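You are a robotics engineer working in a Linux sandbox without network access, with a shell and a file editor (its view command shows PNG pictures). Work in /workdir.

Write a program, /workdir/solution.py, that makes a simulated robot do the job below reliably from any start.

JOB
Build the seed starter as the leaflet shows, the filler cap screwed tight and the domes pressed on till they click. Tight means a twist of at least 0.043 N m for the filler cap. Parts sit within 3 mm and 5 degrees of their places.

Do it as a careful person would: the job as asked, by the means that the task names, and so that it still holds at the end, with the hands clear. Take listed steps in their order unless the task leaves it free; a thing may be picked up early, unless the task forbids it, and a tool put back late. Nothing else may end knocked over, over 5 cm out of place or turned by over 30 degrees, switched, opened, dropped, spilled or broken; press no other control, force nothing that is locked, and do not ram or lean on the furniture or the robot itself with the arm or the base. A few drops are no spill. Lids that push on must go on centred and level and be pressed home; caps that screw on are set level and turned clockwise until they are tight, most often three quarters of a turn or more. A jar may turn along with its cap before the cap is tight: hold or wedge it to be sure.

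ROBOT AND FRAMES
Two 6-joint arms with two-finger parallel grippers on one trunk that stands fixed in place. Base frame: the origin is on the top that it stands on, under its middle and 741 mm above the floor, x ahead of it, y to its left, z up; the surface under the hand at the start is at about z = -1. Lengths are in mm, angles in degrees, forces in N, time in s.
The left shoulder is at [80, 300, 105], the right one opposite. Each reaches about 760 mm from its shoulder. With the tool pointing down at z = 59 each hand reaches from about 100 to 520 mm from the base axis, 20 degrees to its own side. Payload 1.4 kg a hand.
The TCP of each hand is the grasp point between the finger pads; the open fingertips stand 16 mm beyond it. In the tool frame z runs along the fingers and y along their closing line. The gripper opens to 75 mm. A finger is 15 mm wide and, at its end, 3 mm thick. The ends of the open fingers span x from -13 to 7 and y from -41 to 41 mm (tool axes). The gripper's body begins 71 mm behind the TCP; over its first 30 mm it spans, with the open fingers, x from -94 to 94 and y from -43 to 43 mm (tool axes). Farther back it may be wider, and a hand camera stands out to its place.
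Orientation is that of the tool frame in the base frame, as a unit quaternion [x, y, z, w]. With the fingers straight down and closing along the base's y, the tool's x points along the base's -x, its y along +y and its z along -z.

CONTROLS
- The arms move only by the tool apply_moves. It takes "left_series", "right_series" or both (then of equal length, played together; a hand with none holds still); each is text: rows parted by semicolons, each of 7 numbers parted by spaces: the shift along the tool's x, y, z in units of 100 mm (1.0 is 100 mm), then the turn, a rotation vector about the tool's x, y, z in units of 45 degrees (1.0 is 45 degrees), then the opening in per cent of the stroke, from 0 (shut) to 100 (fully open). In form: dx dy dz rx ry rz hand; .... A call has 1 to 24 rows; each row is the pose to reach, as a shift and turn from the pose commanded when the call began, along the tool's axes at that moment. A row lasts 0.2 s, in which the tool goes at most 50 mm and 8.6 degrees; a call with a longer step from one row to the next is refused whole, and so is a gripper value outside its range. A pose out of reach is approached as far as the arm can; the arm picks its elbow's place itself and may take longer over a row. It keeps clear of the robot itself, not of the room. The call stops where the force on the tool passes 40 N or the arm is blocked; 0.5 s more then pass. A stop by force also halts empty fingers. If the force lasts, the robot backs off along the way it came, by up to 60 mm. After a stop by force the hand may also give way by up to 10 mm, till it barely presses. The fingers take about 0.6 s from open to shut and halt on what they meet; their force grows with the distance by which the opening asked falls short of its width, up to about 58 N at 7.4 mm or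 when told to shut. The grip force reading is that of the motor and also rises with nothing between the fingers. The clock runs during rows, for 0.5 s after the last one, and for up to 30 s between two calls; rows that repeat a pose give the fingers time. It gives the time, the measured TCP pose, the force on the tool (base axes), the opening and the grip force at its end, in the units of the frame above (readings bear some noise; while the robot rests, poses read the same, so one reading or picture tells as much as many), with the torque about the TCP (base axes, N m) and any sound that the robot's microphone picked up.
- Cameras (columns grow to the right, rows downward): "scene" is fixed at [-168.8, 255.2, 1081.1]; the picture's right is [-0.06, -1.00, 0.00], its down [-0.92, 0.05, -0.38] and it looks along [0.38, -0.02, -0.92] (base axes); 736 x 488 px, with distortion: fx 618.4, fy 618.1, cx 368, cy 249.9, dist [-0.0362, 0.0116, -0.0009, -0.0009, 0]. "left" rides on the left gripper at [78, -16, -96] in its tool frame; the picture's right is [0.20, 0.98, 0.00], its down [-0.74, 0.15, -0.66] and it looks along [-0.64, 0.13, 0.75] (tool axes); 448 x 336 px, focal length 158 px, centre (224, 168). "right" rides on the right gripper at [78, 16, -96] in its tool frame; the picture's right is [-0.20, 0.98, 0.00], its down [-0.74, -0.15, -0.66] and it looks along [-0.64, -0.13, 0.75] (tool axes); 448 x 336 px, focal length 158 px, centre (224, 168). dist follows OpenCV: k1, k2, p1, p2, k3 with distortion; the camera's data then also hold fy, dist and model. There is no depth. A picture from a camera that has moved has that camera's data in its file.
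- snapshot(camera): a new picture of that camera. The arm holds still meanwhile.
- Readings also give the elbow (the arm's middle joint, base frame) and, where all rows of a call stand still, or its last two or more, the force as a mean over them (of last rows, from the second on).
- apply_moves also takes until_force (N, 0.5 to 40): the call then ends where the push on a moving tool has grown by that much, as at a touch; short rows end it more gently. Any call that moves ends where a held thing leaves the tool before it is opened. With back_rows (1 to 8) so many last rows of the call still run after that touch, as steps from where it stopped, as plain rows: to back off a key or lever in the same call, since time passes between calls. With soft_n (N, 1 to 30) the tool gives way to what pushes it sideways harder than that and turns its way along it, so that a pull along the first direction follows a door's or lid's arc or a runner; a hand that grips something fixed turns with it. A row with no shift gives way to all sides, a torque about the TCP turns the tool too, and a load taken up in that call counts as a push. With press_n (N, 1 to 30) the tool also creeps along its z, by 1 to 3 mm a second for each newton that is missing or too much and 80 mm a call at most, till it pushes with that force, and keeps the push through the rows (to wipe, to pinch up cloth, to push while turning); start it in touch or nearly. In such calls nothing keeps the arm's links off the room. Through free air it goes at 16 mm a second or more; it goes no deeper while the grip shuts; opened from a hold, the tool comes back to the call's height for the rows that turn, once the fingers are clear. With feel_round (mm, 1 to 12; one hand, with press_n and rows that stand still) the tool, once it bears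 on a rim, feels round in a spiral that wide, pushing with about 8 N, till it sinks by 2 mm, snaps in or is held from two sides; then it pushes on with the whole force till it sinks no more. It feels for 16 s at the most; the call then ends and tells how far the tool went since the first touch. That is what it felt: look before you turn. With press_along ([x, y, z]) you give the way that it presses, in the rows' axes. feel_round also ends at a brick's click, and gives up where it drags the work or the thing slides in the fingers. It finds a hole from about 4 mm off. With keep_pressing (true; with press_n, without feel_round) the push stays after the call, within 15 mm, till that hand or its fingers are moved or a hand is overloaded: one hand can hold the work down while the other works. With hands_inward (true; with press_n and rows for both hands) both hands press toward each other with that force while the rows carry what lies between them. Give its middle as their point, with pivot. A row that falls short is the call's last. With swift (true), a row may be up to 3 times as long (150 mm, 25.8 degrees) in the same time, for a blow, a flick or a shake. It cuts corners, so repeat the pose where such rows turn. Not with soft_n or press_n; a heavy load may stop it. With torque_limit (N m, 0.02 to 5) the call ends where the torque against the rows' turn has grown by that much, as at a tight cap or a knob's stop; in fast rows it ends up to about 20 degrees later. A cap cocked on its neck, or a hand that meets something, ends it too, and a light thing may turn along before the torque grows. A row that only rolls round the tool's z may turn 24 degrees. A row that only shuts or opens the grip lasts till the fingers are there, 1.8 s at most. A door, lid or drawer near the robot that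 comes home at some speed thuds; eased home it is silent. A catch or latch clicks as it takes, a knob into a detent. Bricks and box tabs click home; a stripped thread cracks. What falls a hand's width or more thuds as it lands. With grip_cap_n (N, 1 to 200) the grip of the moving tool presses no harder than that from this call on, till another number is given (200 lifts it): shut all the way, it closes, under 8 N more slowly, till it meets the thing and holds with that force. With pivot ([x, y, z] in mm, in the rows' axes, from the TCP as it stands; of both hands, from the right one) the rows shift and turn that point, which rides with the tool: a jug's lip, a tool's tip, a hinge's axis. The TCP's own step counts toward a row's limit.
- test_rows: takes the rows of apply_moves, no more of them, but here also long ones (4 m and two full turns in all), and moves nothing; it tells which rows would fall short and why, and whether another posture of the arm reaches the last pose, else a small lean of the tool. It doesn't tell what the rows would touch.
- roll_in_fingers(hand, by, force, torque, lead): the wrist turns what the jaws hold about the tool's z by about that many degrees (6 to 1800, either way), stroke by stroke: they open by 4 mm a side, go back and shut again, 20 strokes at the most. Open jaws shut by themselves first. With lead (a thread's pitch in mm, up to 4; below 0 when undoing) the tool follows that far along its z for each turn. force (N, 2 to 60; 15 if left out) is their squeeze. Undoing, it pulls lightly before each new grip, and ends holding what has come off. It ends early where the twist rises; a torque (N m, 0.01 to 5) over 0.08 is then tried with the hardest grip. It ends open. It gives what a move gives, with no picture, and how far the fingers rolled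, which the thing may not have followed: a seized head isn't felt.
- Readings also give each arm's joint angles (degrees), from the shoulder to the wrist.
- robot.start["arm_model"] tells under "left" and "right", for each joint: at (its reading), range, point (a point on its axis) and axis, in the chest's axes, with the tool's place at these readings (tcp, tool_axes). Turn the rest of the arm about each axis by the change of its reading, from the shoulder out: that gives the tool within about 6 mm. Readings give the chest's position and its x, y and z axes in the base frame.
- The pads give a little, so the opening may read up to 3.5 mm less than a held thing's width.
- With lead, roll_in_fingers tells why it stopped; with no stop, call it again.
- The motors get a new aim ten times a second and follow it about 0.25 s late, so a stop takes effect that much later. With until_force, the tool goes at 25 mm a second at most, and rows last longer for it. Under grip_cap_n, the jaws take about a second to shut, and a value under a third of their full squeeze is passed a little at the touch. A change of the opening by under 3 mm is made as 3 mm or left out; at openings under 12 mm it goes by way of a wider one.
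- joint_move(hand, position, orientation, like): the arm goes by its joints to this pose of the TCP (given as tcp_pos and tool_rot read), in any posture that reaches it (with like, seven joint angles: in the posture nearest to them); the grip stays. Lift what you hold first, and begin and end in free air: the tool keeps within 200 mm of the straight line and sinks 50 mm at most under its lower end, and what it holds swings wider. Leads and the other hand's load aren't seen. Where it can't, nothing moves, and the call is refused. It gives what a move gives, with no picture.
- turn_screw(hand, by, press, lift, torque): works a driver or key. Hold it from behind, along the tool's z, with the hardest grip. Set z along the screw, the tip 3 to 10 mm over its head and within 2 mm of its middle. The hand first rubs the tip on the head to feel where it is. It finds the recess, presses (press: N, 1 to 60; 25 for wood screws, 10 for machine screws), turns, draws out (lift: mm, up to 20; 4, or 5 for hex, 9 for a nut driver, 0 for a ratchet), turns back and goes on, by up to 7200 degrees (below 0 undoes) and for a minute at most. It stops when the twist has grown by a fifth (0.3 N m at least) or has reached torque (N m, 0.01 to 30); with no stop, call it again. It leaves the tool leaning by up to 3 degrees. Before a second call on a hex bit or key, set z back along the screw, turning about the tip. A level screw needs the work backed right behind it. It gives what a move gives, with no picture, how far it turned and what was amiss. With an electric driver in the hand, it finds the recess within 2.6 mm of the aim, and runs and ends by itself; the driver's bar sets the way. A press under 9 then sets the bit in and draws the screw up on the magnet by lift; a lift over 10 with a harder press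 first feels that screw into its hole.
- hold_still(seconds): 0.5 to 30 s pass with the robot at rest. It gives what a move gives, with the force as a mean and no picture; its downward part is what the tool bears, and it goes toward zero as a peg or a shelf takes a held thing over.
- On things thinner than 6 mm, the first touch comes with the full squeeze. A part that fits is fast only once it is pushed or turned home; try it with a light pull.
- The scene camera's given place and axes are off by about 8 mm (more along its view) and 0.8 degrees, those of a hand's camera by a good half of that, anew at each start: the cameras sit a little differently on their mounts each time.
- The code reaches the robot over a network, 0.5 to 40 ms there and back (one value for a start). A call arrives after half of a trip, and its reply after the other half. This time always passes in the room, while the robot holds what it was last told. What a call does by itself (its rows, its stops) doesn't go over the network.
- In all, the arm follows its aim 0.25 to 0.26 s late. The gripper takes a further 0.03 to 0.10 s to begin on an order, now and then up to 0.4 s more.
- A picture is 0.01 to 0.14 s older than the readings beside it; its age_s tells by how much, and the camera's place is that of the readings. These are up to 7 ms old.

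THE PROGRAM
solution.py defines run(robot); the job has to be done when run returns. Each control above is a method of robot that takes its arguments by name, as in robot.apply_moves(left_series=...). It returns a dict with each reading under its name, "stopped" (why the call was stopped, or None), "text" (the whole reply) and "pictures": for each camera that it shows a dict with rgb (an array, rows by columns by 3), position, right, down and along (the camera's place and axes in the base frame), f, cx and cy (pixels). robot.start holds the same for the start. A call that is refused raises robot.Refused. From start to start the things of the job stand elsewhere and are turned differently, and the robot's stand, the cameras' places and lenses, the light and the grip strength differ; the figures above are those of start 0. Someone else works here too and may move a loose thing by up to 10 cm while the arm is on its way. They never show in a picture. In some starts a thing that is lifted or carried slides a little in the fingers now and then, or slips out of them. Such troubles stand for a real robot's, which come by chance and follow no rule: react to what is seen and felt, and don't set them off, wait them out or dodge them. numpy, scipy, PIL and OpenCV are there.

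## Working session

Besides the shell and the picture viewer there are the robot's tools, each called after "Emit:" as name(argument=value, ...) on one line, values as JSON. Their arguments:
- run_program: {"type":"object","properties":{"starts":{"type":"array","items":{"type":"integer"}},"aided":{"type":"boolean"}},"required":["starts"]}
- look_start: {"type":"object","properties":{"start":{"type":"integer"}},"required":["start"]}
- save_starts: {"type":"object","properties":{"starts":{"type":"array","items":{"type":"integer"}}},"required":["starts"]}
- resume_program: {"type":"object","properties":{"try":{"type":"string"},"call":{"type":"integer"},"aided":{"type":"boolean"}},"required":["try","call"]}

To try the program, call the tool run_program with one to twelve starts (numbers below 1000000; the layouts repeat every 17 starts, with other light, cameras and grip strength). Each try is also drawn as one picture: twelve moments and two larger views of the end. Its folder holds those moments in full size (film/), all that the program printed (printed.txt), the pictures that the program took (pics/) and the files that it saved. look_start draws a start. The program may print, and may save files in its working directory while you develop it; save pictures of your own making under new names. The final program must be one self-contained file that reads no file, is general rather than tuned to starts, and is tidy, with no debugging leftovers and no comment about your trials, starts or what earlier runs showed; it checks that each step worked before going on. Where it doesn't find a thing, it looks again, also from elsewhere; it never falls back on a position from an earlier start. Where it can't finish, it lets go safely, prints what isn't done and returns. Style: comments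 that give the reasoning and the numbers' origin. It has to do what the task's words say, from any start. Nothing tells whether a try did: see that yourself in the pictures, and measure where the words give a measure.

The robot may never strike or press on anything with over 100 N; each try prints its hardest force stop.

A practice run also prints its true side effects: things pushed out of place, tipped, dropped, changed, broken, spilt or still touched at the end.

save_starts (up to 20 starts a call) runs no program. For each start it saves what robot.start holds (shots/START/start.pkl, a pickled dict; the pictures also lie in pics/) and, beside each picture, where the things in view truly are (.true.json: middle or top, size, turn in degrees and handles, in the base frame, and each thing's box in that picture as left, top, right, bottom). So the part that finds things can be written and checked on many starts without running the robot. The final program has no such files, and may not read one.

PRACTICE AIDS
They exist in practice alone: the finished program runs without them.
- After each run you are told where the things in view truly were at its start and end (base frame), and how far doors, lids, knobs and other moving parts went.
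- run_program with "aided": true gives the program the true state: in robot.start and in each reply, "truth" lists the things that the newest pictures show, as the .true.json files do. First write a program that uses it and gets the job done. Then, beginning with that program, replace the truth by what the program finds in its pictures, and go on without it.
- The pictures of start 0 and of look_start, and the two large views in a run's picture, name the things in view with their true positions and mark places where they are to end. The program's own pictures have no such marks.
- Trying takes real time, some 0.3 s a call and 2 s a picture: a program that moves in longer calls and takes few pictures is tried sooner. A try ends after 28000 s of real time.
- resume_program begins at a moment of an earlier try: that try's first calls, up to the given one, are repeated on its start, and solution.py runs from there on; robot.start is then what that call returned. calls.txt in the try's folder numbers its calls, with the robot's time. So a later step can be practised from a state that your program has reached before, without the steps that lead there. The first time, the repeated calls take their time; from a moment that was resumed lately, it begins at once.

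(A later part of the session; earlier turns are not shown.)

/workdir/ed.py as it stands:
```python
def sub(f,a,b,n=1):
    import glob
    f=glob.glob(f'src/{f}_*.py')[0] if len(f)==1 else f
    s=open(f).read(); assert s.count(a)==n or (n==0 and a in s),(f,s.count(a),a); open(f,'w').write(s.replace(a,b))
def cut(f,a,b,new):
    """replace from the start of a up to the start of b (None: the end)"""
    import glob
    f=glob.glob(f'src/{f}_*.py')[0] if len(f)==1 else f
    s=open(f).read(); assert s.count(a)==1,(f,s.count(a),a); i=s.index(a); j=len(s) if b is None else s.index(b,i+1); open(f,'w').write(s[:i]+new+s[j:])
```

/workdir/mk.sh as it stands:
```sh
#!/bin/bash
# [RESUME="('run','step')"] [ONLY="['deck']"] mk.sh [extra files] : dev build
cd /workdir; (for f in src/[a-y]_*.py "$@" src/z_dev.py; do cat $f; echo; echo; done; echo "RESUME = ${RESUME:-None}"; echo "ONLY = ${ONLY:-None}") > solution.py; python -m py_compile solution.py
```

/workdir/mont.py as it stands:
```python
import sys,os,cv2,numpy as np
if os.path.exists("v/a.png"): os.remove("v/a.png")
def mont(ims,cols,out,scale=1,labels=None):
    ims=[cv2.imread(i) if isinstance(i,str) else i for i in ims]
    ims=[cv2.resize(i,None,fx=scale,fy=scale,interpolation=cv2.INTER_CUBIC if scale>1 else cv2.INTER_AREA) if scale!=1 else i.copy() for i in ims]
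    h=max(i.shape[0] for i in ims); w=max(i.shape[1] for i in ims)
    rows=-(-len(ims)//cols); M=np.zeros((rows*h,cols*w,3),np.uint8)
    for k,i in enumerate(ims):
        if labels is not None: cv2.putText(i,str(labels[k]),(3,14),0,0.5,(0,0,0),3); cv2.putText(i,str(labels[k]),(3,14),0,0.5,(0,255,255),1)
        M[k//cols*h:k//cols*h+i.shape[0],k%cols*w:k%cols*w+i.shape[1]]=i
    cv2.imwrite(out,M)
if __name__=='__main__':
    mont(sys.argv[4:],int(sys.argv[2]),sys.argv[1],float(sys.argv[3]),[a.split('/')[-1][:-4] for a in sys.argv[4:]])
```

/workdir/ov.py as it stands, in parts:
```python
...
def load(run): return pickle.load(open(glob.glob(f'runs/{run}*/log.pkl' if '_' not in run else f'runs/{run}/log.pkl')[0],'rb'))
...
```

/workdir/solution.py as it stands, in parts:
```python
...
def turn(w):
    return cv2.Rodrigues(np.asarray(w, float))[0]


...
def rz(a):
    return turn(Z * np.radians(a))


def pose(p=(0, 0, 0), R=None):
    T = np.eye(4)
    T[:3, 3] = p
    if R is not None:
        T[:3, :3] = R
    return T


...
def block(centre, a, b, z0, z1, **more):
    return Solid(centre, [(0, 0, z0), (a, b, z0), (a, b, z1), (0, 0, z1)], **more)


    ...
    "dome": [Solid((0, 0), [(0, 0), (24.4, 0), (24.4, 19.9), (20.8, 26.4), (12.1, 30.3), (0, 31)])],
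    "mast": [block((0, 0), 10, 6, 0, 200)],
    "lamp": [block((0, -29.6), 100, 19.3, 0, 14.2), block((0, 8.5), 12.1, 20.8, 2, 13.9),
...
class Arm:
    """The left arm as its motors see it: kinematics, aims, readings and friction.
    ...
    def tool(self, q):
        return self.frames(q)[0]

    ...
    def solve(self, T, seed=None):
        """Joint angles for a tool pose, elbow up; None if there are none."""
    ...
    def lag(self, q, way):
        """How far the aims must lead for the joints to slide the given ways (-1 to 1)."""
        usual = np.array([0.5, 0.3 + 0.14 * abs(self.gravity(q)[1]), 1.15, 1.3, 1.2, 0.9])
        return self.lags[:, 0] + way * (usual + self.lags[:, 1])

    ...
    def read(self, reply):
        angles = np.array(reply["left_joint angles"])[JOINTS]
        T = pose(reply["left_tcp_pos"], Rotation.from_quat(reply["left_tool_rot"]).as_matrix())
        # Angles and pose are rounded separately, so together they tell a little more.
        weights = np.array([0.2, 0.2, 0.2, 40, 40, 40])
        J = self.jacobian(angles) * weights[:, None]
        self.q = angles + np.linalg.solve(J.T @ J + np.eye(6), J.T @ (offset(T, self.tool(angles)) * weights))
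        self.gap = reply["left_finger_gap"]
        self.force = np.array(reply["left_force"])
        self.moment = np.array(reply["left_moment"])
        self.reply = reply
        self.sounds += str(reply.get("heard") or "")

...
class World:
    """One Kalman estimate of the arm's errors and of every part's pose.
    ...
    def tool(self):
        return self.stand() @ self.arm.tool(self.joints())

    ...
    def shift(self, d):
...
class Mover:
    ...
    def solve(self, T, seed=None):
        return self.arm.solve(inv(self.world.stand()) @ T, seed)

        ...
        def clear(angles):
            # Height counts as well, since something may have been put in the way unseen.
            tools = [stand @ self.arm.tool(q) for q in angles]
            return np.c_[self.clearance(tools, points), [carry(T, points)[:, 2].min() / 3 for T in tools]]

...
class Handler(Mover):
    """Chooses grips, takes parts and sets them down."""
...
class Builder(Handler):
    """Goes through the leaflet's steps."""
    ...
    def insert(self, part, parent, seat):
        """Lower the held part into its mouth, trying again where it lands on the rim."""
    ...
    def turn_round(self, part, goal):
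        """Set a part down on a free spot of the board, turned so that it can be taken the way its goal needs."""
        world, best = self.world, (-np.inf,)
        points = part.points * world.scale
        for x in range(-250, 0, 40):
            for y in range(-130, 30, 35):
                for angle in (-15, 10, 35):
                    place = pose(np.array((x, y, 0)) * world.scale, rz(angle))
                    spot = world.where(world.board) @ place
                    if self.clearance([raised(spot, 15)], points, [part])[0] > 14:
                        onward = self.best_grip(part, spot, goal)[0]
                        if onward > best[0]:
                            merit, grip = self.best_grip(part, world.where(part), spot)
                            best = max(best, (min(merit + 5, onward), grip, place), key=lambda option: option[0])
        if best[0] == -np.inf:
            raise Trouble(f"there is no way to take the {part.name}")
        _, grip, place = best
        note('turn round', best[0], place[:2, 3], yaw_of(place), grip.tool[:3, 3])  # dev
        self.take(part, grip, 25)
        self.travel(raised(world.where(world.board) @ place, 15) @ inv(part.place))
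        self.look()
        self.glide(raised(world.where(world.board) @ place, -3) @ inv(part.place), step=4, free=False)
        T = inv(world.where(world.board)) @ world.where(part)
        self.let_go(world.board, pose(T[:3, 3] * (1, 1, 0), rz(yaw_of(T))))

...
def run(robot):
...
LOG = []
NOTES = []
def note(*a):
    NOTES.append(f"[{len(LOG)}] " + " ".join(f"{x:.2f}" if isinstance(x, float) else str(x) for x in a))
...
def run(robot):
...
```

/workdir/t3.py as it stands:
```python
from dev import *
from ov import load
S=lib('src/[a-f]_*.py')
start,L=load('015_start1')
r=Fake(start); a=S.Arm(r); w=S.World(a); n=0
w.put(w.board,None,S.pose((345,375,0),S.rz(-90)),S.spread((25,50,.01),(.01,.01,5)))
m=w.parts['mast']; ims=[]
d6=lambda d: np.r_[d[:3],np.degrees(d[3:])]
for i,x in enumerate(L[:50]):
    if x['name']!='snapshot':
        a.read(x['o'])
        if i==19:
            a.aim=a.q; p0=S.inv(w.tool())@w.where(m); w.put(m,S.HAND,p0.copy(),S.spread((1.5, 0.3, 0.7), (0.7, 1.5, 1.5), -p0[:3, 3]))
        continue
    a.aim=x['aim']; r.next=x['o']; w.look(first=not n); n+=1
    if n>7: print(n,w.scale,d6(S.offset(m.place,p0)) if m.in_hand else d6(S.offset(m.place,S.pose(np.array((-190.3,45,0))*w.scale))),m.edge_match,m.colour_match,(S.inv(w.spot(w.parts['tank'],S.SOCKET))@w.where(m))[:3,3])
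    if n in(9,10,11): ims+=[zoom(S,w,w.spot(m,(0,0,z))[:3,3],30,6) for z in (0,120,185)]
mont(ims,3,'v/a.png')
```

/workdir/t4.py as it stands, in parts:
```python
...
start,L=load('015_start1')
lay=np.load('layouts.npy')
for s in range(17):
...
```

```bash
cd /workdir && python - <<'E'
from ed import *
sub('b','"mast": [block((0, 0), 10, 6, 0, 200)],','"mast": [block((0, 0), 9.3, 6, 0, 200), block((0, 0), 10, 5.3, 0, 200, mute=[1, 2])],')
E
python t3.py
cat > dry.py <<'E'
"""dry run of the planner on an ideal arm"""
import sys,time,pickle,numpy as np
import solution as S
from ov import load
start=load('015_start1')[0]; lay=np.load('layouts.npy')
class Offline:
    Refused=KeyError
    def __init__(s): s.start=start; s.a=S.Arm(s); s.q=s.a.q.copy(); s.aim=s.q.copy(); s.gap=75; s.rows=0
    def go(s,aim):
        s.aim=aim; l=s.a.lag(s.q,1); s.q=np.clip(s.q,aim-l,aim+l)
    def reply(s):
        T=s.a.tool(s.q)
        return {'left_joint angles':np.insert(s.q,2,0),'left_tcp_pos':T[:3,3],'left_tool_rot':S.Rotation.from_matrix(T[:3,:3]).as_quat(),'left_finger_gap':s.gap,'left_force':[0,0,0],'left_moment':[0,0,0],'stopped':None}
    def joint_move(s,like,**k): s.go(np.array(like)[S.JOINTS]); return s.reply()
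    def apply_moves(s,left_series,**k):
        T=s.a.tool(s.aim)
        for r in left_series.split(';'):
            v=np.array(r.split(),float); s.go(s.a.solve(T@S.pose(v[:3]*100,S.turn(np.radians(v[3:6]*45))),s.aim)); s.rows+=1
        s.gap=max(v[6]*.75,W[0] if v[6]==0 else 0)
        return s.reply()
W=[0]
_shut=S.Handler.shut_on
def shut(m,width,*a): W[0]=width; _shut(m,width,*a)
S.Handler.shut_on=shut
S.Builder.press=lambda *a: None
def look(w,*a,first=False,**k):
    if first:
        cx,cy,z,yaw,k=L; k*=240/250; d=np.zeros(len(w.doubt)); d[42]=k-w.scale; w.shift(d)
        w.board.place=S.pose((cx,cy,0),S.rz(yaw))@S.pose((0,-11.6*k,0)); w.errors[38]=-z
    for p in w.parts.values(): p.shown=50; p.edge_match=p.colour_match=1.
    return 1.
S.World.look=look
S.say=lambda *a: (S.note(*a), print(*a) if 'Trace' in str(a[0]) or 'File' in str(a[0]) else 0)
for s in map(int,sys.argv[1:]):
    L=lay[s]; S.LOG.clear(); S.NOTES.clear(); r=Offline(); S.run(r)
    print(s,r.rows,[n.split()[2] for n in S.NOTES if ' grip ' in n],[n for n in S.NOTES if 'turn round' in n])
    open('/tmp/notes.txt','w').write('\n'.join(S.NOTES))
E
./mk.sh; python dry.py 4 5
```

```text
8 0.9786311307237381 [ 0.06 -0.34 -0.01  0.01 -0.02 -0.21] 0.7376590046511551 0.5 [-186.3   -21.79  -71.33]
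9 0.9784050842229366 [ 0.17 -0.12 -0.04  0.   -0.01 -0.18] 0.7078020884413174 0.5 [-186.19  -21.58  -71.28]
10 0.9785433190300636 [-0.72  0.09  0.41 -0.15 -1.87 -0.55] 0.7697257731111772 0.5 [-184.61  -22.64  -23.43]
11 0.978316834733106 [-0.93  0.73 12.82 -0.54 -5.54 -0.73] 0.7573252463174238 0.5 [-0.06  7.41  3.31]
12 0.9784599926582906 [-0.98  0.83 12.86 -0.72 -5.42 -1.06] 0.7533178825043337 0.5 [ -1.15   7.37 -12.67]
13 0.9785120330547333 [-0.85  2.02 13.65 -1.46 -6.05 -1.5 ] 0.7511958524842842 0.5 [ -1.34  12.12 -19.52]
14 0.9782437788495927 [21.76  1.   -0.53 -2.63  5.33 -4.  ] 0.7090492551756752 0.5 [ -7.35  10.49 -12.6 ]
290 calls 0 pics 21 s cpu 21
4 2537 ['40.93', '39.57', '40.23', '40.64', '41.37', '41.20', '41.81', '41.85', '41.94', '38.17', '39.52', '39.97', '41.19', '40.85'] ['[260] turn round 40.85 [ -89.6 -129.4] 10.00 [-31.9 -29.5  19.3]']
284 calls 0 pics 20 s cpu 41
5 2505 ['40.77', '35.41', '41.74', '40.82', '41.53', '41.22', '41.98', '41.88', '41.78', '39.56', '40.78', '41.03', '40.99', '40.72'] ['[253] turn round 40.72 [-124.2 -124.2] 35.00 [-30.6 -28.3  19.2]']
```

```bash
cd /workdir && (python dry.py 0 1 2 3 6 7 8 > /tmp/d1 & python dry.py 9 10 11 12 13 14 15 16 > /tmp/d2; wait); cat /tmp/d1 /tmp/d2 | grep -v calls | sed -E "s/\.[0-9]+'//g; s/'//g; s/,//g"
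```

```text
0 2578 [40 35 41 41 41 41 41 41 41 38 40 41 41 41] [[264] turn round 41.01 [-124.2 -124.2] 35.00 [-30.6 -28.3  19.2]]
1 2578 [40 41 40 39 41 41 41 41 41 38 39 40 40 39] [[265] turn round 38.63 [-243.8 -126.8] -15.00 [ 31.2 -28.9  19.2]]
2 2457 [40 40 41 39 41 41 41 41 41 38 39 40 40 39] [[249] turn round 39.46 [-250.2 -130.1] -15.00 [-32.  -29.6  19.3]]
3 2493 [40 40 41 40 41 41 41 41 41 38 40 41 40 40] [[253] turn round 40.60 [-123.4 -123.4] 35.00 [-30.4 -28.1  19.1]]
6 2549 [40 37 41 41 41 41 41 41 41 39 40 41 41 40] [[263] turn round 40.87 [-121.7 -121.7] 35.00 [-30.  -27.7  19.1]]
7 2604 [40 37 41 40 41 41 41 41 41 38 40 40 40 40] [[267] turn round 40.75 [-169.2 -129.4] 35.00 [-31.9 -29.5  19.3]]
8 2592 [40 35 41 41 41 41 41 41 41 39 40 41 41 41] [[270] turn round 41.06 [-127.6 -127.6] 35.00 [-31.4 -29.1  19.2]]
9 2570 [40 32 41 41 41 41 41 41 41 39 40 41 41 40] [[268] turn round 40.83 [-233.   -55.9] 35.00 [-29.8 -27.6  19.1]]
10 2581 [40 32 41 41 41 41 41 41 41 40 40 41 41 40] [[271] turn round 40.80 [-233.2  -56. ] 35.00 [-29.9 -27.6  19.1]]
11 2486 [40 37 41 40 41 41 41 41 41 38 40 41 40 40] [[250] turn round 40.71 [-166.4 -127.2] 35.00 [-31.3 -29.   19.2]]
12 2505 [40 41 41 39 41 41 41 41 41 38 39 41 40 40] [[251] turn round 40.55 [-122.8 -122.8] 35.00 [-30.2 -28.   19.1]]
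13 2574 [40 37 41 39 41 41 41 41 41 38 39 40 40 40] [[264] turn round 40.74 [-167.9 -128.4] 35.00 [-31.6 -29.2  19.3]]
14 2536 [40 36 41 41 41 41 41 41 41 39 40 41 41 40] [[258] turn round 40.96 [-127.3 -127.3] 35.00 [-31.3 -29.   19.2]]
15 2523 [40 38 40 41 41 41 41 41 41 38 39 39 41 40] [[258] turn round 40.79 [-241.8 -125.7] 35.00 [-31.  -28.6  19.2]]
16 2475 [40 40 41 40 41 41 41 41 41 38 39 40 40 40] [[247] turn round 40.77 [-208.6 -129.1] 35.00 [-31.8 -29.4  19.3]]
```

Emit:
run_program(starts=[4,18])

```text
start 4: the program ran to its end; ended at 158 s after 103 calls; force stops 1, the hardest at 40 N; side effects: ss pump is still touched; ss tank is still touched; picture: runs/018_start4/film.png
truly, at the start (base frame, mm): mini pump middle [256.0, 523.0, 35.0], turned -96.0 degrees; pod deck middle [247.0, 333.0, 19.0], turned -96.0 degrees; yellow pod basket middle [215.0, 152.0, 33.0], turned -96.0 degrees; peat pellet middle [309.0, 142.0, 32.0], turned -96.0 degrees; purple pod basket middle [208.0, 87.0, 33.0], turned -96.0 degrees; peat pellet middle [302.0, 76.0, 32.0], turned -96.0 degrees; orange pod basket middle [201.0, 21.0, 33.0], turned -96.0 degrees; peat pellet middle [295.0, 11.0, 32.0], turned -96.0 degrees; lamp mast middle [453.0, 501.0, 103.0], turned -96.0 degrees; lamp head middle [365.0, 604.0, 17.0], turned 174.0 degrees; filler cap middle [345.0, 513.0, 11.0], turned -96.0 degrees; pod dome middle [403.0, 131.0, 19.0], turned -96.0 degrees; pod dome middle [396.0, 66.0, 19.0], turned -96.0 degrees; pod dome middle [389.0, 1.0, 19.0], turned -96.0 degrees; planter tank middle [400.0, 317.0, 41.0], turned -96.0 degrees; potting board middle [334.0, 324.0, 20.0], turned -96.0 degrees
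truly, at the end (base frame, mm): mini pump middle [384.0, 223.0, 48.0], turned -88.0 degrees; pod deck middle [247.0, 333.0, 19.0], turned -96.0 degrees; yellow pod basket middle [215.0, 152.0, 33.0], turned -96.0 degrees; peat pellet middle [309.0, 141.0, 32.0], turned -96.0 degrees; purple pod basket middle [208.0, 86.0, 33.0], turned -96.0 degrees; peat pellet middle [302.0, 76.0, 32.0], turned -96.0 degrees; orange pod basket middle [201.0, 21.0, 33.0], turned -96.0 degrees; peat pellet middle [295.0, 11.0, 32.0], turned -96.0 degrees; lamp mast middle [454.0, 501.0, 103.0], turned -96.0 degrees; lamp head middle [365.0, 604.0, 17.0], turned 174.0 degrees; filler cap middle [345.0, 513.0, 11.0], turned -96.0 degrees; pod dome middle [403.0, 131.0, 19.0], turned -96.0 degrees; pod dome middle [396.0, 66.0, 19.0], turned -96.0 degrees; pod dome middle [389.0, 1.0, 19.0], turned -96.0 degrees; planter tank middle [399.0, 309.0, 41.0], turned -89.0 degrees; potting board middle [334.0, 324.0, 20.0], turned -96.0 degrees
[103]  1440, in probe
    self.settle(goal(), self.nose(), fit.play, 2.5, (1.5, 1.5, fit.twist), short=HOVER)
    ~~~~~~~~~~~^^^^^^^^^^^^^^^^^^^^^^^^^^^^^^^^^^^^^^^^^^^^^^^^^^^^^^^^^^^^^^^^^^^^^^^^
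  File "solution.py", line 1600, in _dev_settle
    ok = _settle(m, goal, point, *a, **k)
  File "solution.py", line 1212, in settle
    self.follow([q - run_up] * (3 if run_up.any() else 0) + [q + step])
    ~~~~~~~~~~~^^^^^^^^^^^^^^^^^^^^^^^^^^^^^^^^^^^^^^^^^^^^^^^^^^^^^^^^
  File "solution.py", line 1134, in follow
    arm.send(aims + [aim] * rest, **options)
    ~~~~~~~~^^^^^^^^^^^^^^^^^^^^^^^^^^^^^^^^
  File "solution.py", line 503, in send
    raise CutShort(f"the move was cut short: {why}")
<run_path>.CutShort: the move was cut short: stopped in row 6 (left hand): the force on the tool passed its limit at 40 N (the readings are from after the stop); the commanded pose is now the measured one

103 calls 22 pics 279 s cpu 14

start 18: the program ran to its end; ended at 220 s after 129 calls; force stops 0; side effects: ss deck is still touched; picture: runs/018_start18/film.png
truly, at the start (base frame, mm): pod deck middle [222.0, 422.0, 23.0], turned -87.0 degrees; yellow pod basket middle [219.0, 241.0, 36.0], turned -87.0 degrees; peat pellet middle [311.0, 245.0, 36.0], turned -87.0 degrees; purple pod basket middle [222.0, 177.0, 36.0], turned -87.0 degrees; peat pellet middle [314.0, 181.0, 36.0], turned -87.0 degrees; orange pod basket middle [225.0, 113.0, 36.0], turned -87.0 degrees; peat pellet middle [317.0, 117.0, 36.0], turned -87.0 degrees; lamp mast middle [397.0, 615.0, 105.0], turned -87.0 degrees; lamp head middle [295.0, 702.0, 21.0], turned -177.0 degrees; filler cap middle [289.0, 610.0, 15.0], turned -87.0 degrees; pod dome middle [404.0, 250.0, 23.0], turned -87.0 degrees; pod dome middle [407.0, 185.0, 23.0], turned -87.0 degrees; pod dome middle [410.0, 121.0, 23.0], turned -87.0 degrees; planter tank middle [373.0, 429.0, 44.0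], turned -87.0 degrees; potting board middle [308.0, 426.0, 24.0], turned -87.0 degrees; seed starter leaflet middle [588.0, 374.0, 132.0], turned -87.0 degrees
truly, at the end (base frame, mm): pod deck middle [361.0, 428.0, 90.0], turned -88.0 degrees; yellow pod basket middle [219.0, 241.0, 36.0], turned -87.0 degrees; peat pellet middle [311.0, 245.0, 36.0], turned -87.0 degrees; purple pod basket middle [222.0, 177.0, 36.0], turned -87.0 degrees; peat pellet middle [314.0, 181.0, 36.0], turned -87.0 degrees; orange pod basket middle [225.0, 113.0, 36.0], turned -87.0 degrees; peat pellet middle [317.0, 117.0, 36.0], turned -87.0 degrees; lamp mast middle [396.0, 615.0, 105.0], turned -87.0 degrees; lamp head middle [295.0, 702.0, 21.0], turned -177.0 degrees; filler cap middle [360.0, 227.0, 15.0], turned -180.0 degrees; pod dome middle [405.0, 247.0, 23.0], turned -85.0 degrees; pod dome middle [407.0, 185.0, 23.0], turned -87.0 degrees; pod dome middle [410.0, 121.0, 23.0], turned -87.0 degrees; planter tank middle [373.0, 429.0, 44.0], turned -87.0 degrees; potting board middle [308.0, 426.0, 24.0], turned -87.0 degrees; seed starter leaflet middle [588.0, 374.0, 132.0], turned -87.0 degrees
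[40] pump True 50.10 0.65 0.63
[70] deck True 502.48 0.72 0.79
[129] Traceback (most recent call last):
  File "solution.py", line 1635, in run
    try: _run(r)
         ~~~~^^^
  File "solution.py", line 1559, in run
    builder.fit(*step)
    ~~~~~~~~~~~^^^^^^^
  File "solution.py", line 1627, in _dev_fit
    return _fit(b, name, *a)
  File "solution.py", line 1543, in fit
    self.screw(part, parent, seat)
    ~~~~~~~~~~^^^^^^^^^^^^^^^^^^^^
  File "solution.py", line 1497, in screw
    self.shut_on(width, GRIPS["cap"][0])
    ~~~~~~~~~~~~^^^^^^^^^^^^^^^^^^^^^^^^
  File "solution.py", line 1320, in shut_on
    raise Trouble(f"the fingers have closed to {self.arm.gap:.0f} mm, not {width:.0f} mm")
<run_path>.Trouble: the fingers have closed to 25 mm, not 34 mm

129 calls 34 pics 319 s cpu 20
```

```bash
cd /workdir && cat runs/018_start4/notes.txt | cut -c1-200 | sed -n 8,50p; echo; cat runs/018_start18/notes.txt | cut -c1-200 | sed -n 8,100p | grep '^\['
```

```text
[15] ===== pump call 15
[15] grip 40.93 [-43.7  14.6 104.2  61.9  90.6 -34.7]
[17] look#8 0.81
[19] look#9 0.82
[19] settle True 0 [-0.4  0.8  0.5  0.1  0.2 -0.2] -> [-0.4  0.8  0.5  0.1  0.2 -0.2]
[20] settle True 0 [-0.5  0.9 -0.5  0.1  0.2 -0.1] -> [-0.5  0.9 -0.5  0.1  0.2 -0.1]
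[23] look#10 0.83 pump:73/0.84/0.74
[23] in hand [ 0.  -1.5  0.7  0.3 -0.1 -1. ] 12.10
[25] look#11 0.80 pump:63/0.66/0.86
[27] look#12 0.79 pump:64/0.41/0.87
[35] settle False 8 [-8.5  1.5 -5.4  0.7  6.1 -0.1] -> [-5.6  0.8 -2.   0.3  4.8 -0.8]
[36] look#13 0.78 pump:64/0.40/0.82
[44] settle False 8 [-5.6  0.7 -2.3  0.3  4.8 -0.8] -> [-5.6  0.7 -2.3  0.3  4.8 -0.8]
[46] look#14 0.79 pump:63/0.39/0.82
[46] probe -1.77 [-6.2 -0.1 -0.2]
[49] look#15 0.79 pump:64/0.47/0.87
[57] settle False 8 [-2.9  0.9 -7.3  1.   5.2  0.3] -> [-18.3   3.4  -6.5   1.5   4.5  -0.4]
[58] look#16 0.81 pump:64/0.67/0.86
[66] settle False 8 [-18.6   3.4  -7.4   1.3   4.7  -0.3] -> [-18.7   3.2  -7.3   1.5   4.8   0. ]
[68] look#17 0.80 pump:66/0.67/0.93
[68] probe 7.93 [-12.7   1.8  17.6]
[71] look#18 0.80 pump:66/0.42/0.90
[79] settle False 8 [ 2.9 -0.4 -1.1  0.1  3.1 -0. ] -> [-19.9   4.4  -4.    1.    4.6   0.3]
[80] look#19 0.78 pump:66/0.45/0.90
[88] settle False 8 [-10.4  -4.7  -3.9   0.6   4.5   6.8] -> [-9.4 -0.8 -4.3 -1.   3.5  0.9]
[90] look#20 0.78 pump:66/0.48/0.90
[90] probe 4.53 [-11.    4.5  16.3]
[93] look#21 0.77 pump:66/0.47/0.89
[101] settle False 8 [ 0.2  0.7 -6.   1.   3.6 -0. ] -> [-3.  -1.7 -4.9  0.2  4.3 -0.8]
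[102] look#22 0.77 pump:66/0.50/0.91
[103] EXTRA apply_moves {'stopped': 'stopped in row 6 (left hand): the force on the tool passed its limit at 40 N (the readings are from after the stop); the commanded pose is now the measured one', '
[103]  1440, in probe
    self.settle(goal(), self.nose(), fit.play, 2.5, (1.5, 1.5, fit.twist), short=HOVER)
    ~~~~~~~~~~~^^^^^^^^^^^^^^^^^^^^^^^^^^^^^^^^^^^^^^^^^^^^^^^^^^^^^^^^^^^^^^^^^^^^^^^^
  File "solution.py", line 1600, in _dev_settle
    ok = _settle(m, goal, point, *a, **k)
  File "solution.py", line 1212, in settle
    self.follow([q - run_up] * (3 if run_up.any() else 0) + [q + step])
    ~~~~~~~~~~~^^^^^^^^^^^^^^^^^^^^^^^^^^^^^^^^^^^^^^^^^^^^^^^^^^^^^^^^
  File "solution.py", line 1134, in follow
    arm.send(aims + [aim] * rest, **options)
    ~~~~~~~~^^^^^^^^^^^^^^^^^^^^^^^^^^^^^^^^
  File "solution.py", line 503, in send

[15] ===== pump call 15
[15] grip 40.99 [-64.6  25.7  89.2  65.8  91.2 -16.9]
[17] look#8 0.76
[19] look#9 0.77
[19] settle True 0 [-0.8 -1.3 -0.5 -0.3 -0.2 -0.1] -> [-0.8 -1.3 -0.5 -0.3 -0.2 -0.1]
[21] settle True 1 [ 1.7  0.2  0.4 -0.1 -0.3 -0.1] -> [ 1.1  1.   1.1  0.1 -0.2  0.1]
[24] look#10 0.79 pump:65/0.80/0.80
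[24] in hand [ 6.  -5.9  4.6  3.   0.8  0.4] 11.80
[26] look#11 0.77 pump:49/0.57/0.71
[28] look#12 0.77 pump:42/0.56/0.55
[32] settle True 4 [ 0.7 -0.1 -6.9  0.4 -0.6 -0.2] -> [-2.3 -1.1 -7.7 -0.1  0.3 -0.2]
[33] look#13 0.78 pump:42/0.58/0.61
[33] settle True 0 [-2.  -0.2 -8.3 -0.2  0.4  0.1] -> [-2.  -0.2 -8.3 -0.2  0.4  0.1]
[35] look#14 0.77 pump:22/0.38/0.54
[35] probe -4.64 [0.3 0.4 1.3]
[36] lowered -6.42 [-2.4  1.9  4.9]
[40] look#15 0.79
[40] pump True 50.10 0.65 0.63
[40] ===== deck call 40
[40] grip 41.04 [-32.   -3.4 131.2  53.4  90.6 -29.3]
[42] look#16 0.74
[44] look#17 0.73
[44] settle True 0 [-1.3 -1.  -1.5 -0.2  0.1  0. ] -> [-1.3 -1.  -1.5 -0.2  0.1  0. ]
[46] settle True 1 [-0.  -1.2 -0.  -0.1  0.  -0.2] -> [ 0.  -1.1  0.1 -0.   0.  -0.1]
[49] look#18 0.73 deck:528/0.73/0.78
[49] in hand [-0.   0.2 -0.2 -0.  -0.   0.1] 21.60
[51] look#19 0.75 deck:528/0.70/0.80
[53] look#20 0.75 deck:528/0.70/0.77
[61] settle False 8 [-1.9 -1.2 -7.2  0.1  0.3 -0.1] -> [-1.7 -0.4 -7.4  0.1  1.1  0.1]
[62] look#21 0.77 deck:528/0.70/0.79
[63] settle True 1 [-1.7 -0.2 -7.4  0.1  1.2  0. ] -> [-0.5 -0.3 -8.6 -0.   1.1  0. ]
[65] look#22 0.75 deck:528/0.71/0.75
[65] probe -3.17 [-1.7 -1.8  0.2]
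[66] lowered -6.38 [-2.3 -2.7  3.6]
[70] look#23 0.75
[70] deck True 502.48 0.72 0.79
[70] ===== cap call 70
[70] grip 41.77 [-55.9  38.4  76.8  65.7  91.    6.9]
[72] look#24 0.78
[74] look#25 0.79
[74] settle True 0 [-0.   1.   0.7  0.4 -0.2  0.1] -> [-0.   1.   0.7  0.4 -0.2  0.1]
[78] settle False 3 [ 0.1  1.7  0.7  0.4 -0.2  0.3] -> [ 0.6  1.3  1.1  0.4 -0.2  0.3]
[81] look#26 0.79 cap:35/0.83/0.96
[81] in hand [ 2.9 -1.5 -0.7  1.8  2.8 -0.4] 33.30
[83] look#27 0.76 cap:36/0.85/0.96
[85] look#28 0.76 cap:36/0.72/0.97
[93] settle True 8 [-2.8 -0.2 -9.3 -0.1  0.8  0.2] -> [ 0.   0.  -7.8  0.1 -0.  -1.1]
[94] look#29 0.77 cap:36/0.85/0.97
[100] settle True 6 [ 0.2  0.4 -7.9  0.1 -0.2 -1.1] -> [-0.2 -0.4 -8.4  0.1  0.2 -0.3]
[102] look#30 0.77 cap:36/0.91/0.96
[102] probe -2.98 [-0.7 -0.9  3.7]
[103] lowered -4.70 [-2.4 -0.9  3.1]
[104] turn 0 -32.11 [-3.2  0.3 23.8] [4.8 1.1 1.1] [ 9. -8.  4.] 33.30
[105] turn 0 -64.68 [-3.6 -0.6 25.4] [ 4.6 -0.2  2. ] [10. -8.  5.] 33.30
[106] turn 0 -99.21 [-4.4  0.5 26.1] [ 3.3 -1.2  0.8] [-1. -7.  7.] 33.30
[109] look#31 0.74
[112] look#32 0.75
[112] cap [93.1 -0.  21.6] -0.01 [-0.1 -0.1  0.2]
[115] settle True 3 [ -1.3   2.1 -14.5  -1.7   1.6   0. ] -> [ 0.7 -0.8 -1.3 -0.7 -0.9  2.8]
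[117] turn 1 23.60 [-1.  -0.9 15.5] [-4.3 -1.6  0.6] [-3.  8.  6.] 35.00
[118] turn 1 -7.11 [ 1.3 -1.1 16.2] [4.9 0.7 1.1] [ 4. 10.  5.] 35.00
[119] turn 1 -38.40 [ 3.8 -3.1 17. ] [3.5 0.6 1.4] [4. 9. 2.] 35.00
[120] turn 1 -70.99 [ 3.7 -5.2 18.5] [4.7 0.4 2.9] [8. 9. 7.] 35.00
[123] look#33 0.70 cap:56/0.34/0.01
[126] look#34 0.74 cap:53/0.36/0.01
[126] cap [93.1 -0.1 21.5] 0.07 [-0.4 -0.2  0.2]
[128] settle True 2 [ 0.8 -9.5 -5.6 -2.6 -1.  -0. ] -> [ 0.1  0.1  0.1  1.3 -1.5  2.7]
[129] Traceback (most recent call last):
```

```bash
cd /workdir && python ov.py 018_start4 9-12 -z 3 -c 150,120,300,260 -k 4 && cp v/a.png /tmp/a1.png && python ov.py 018_start18 9-12 -z 3 -c 150,120,300,260 -k 4 && cp v/a.png /tmp/a2.png && python ov.py 018_start18 25 26 30 31 -z 3 -c 150,120,300,260 -k 4 && cp v/a.png /tmp/a3.png && python -c "
from mont import *
mont(['/tmp/a1.png','/tmp/a2.png','/tmp/a3.png'],1,'v/a.png',0.85)"
```

```text
(no output)
```

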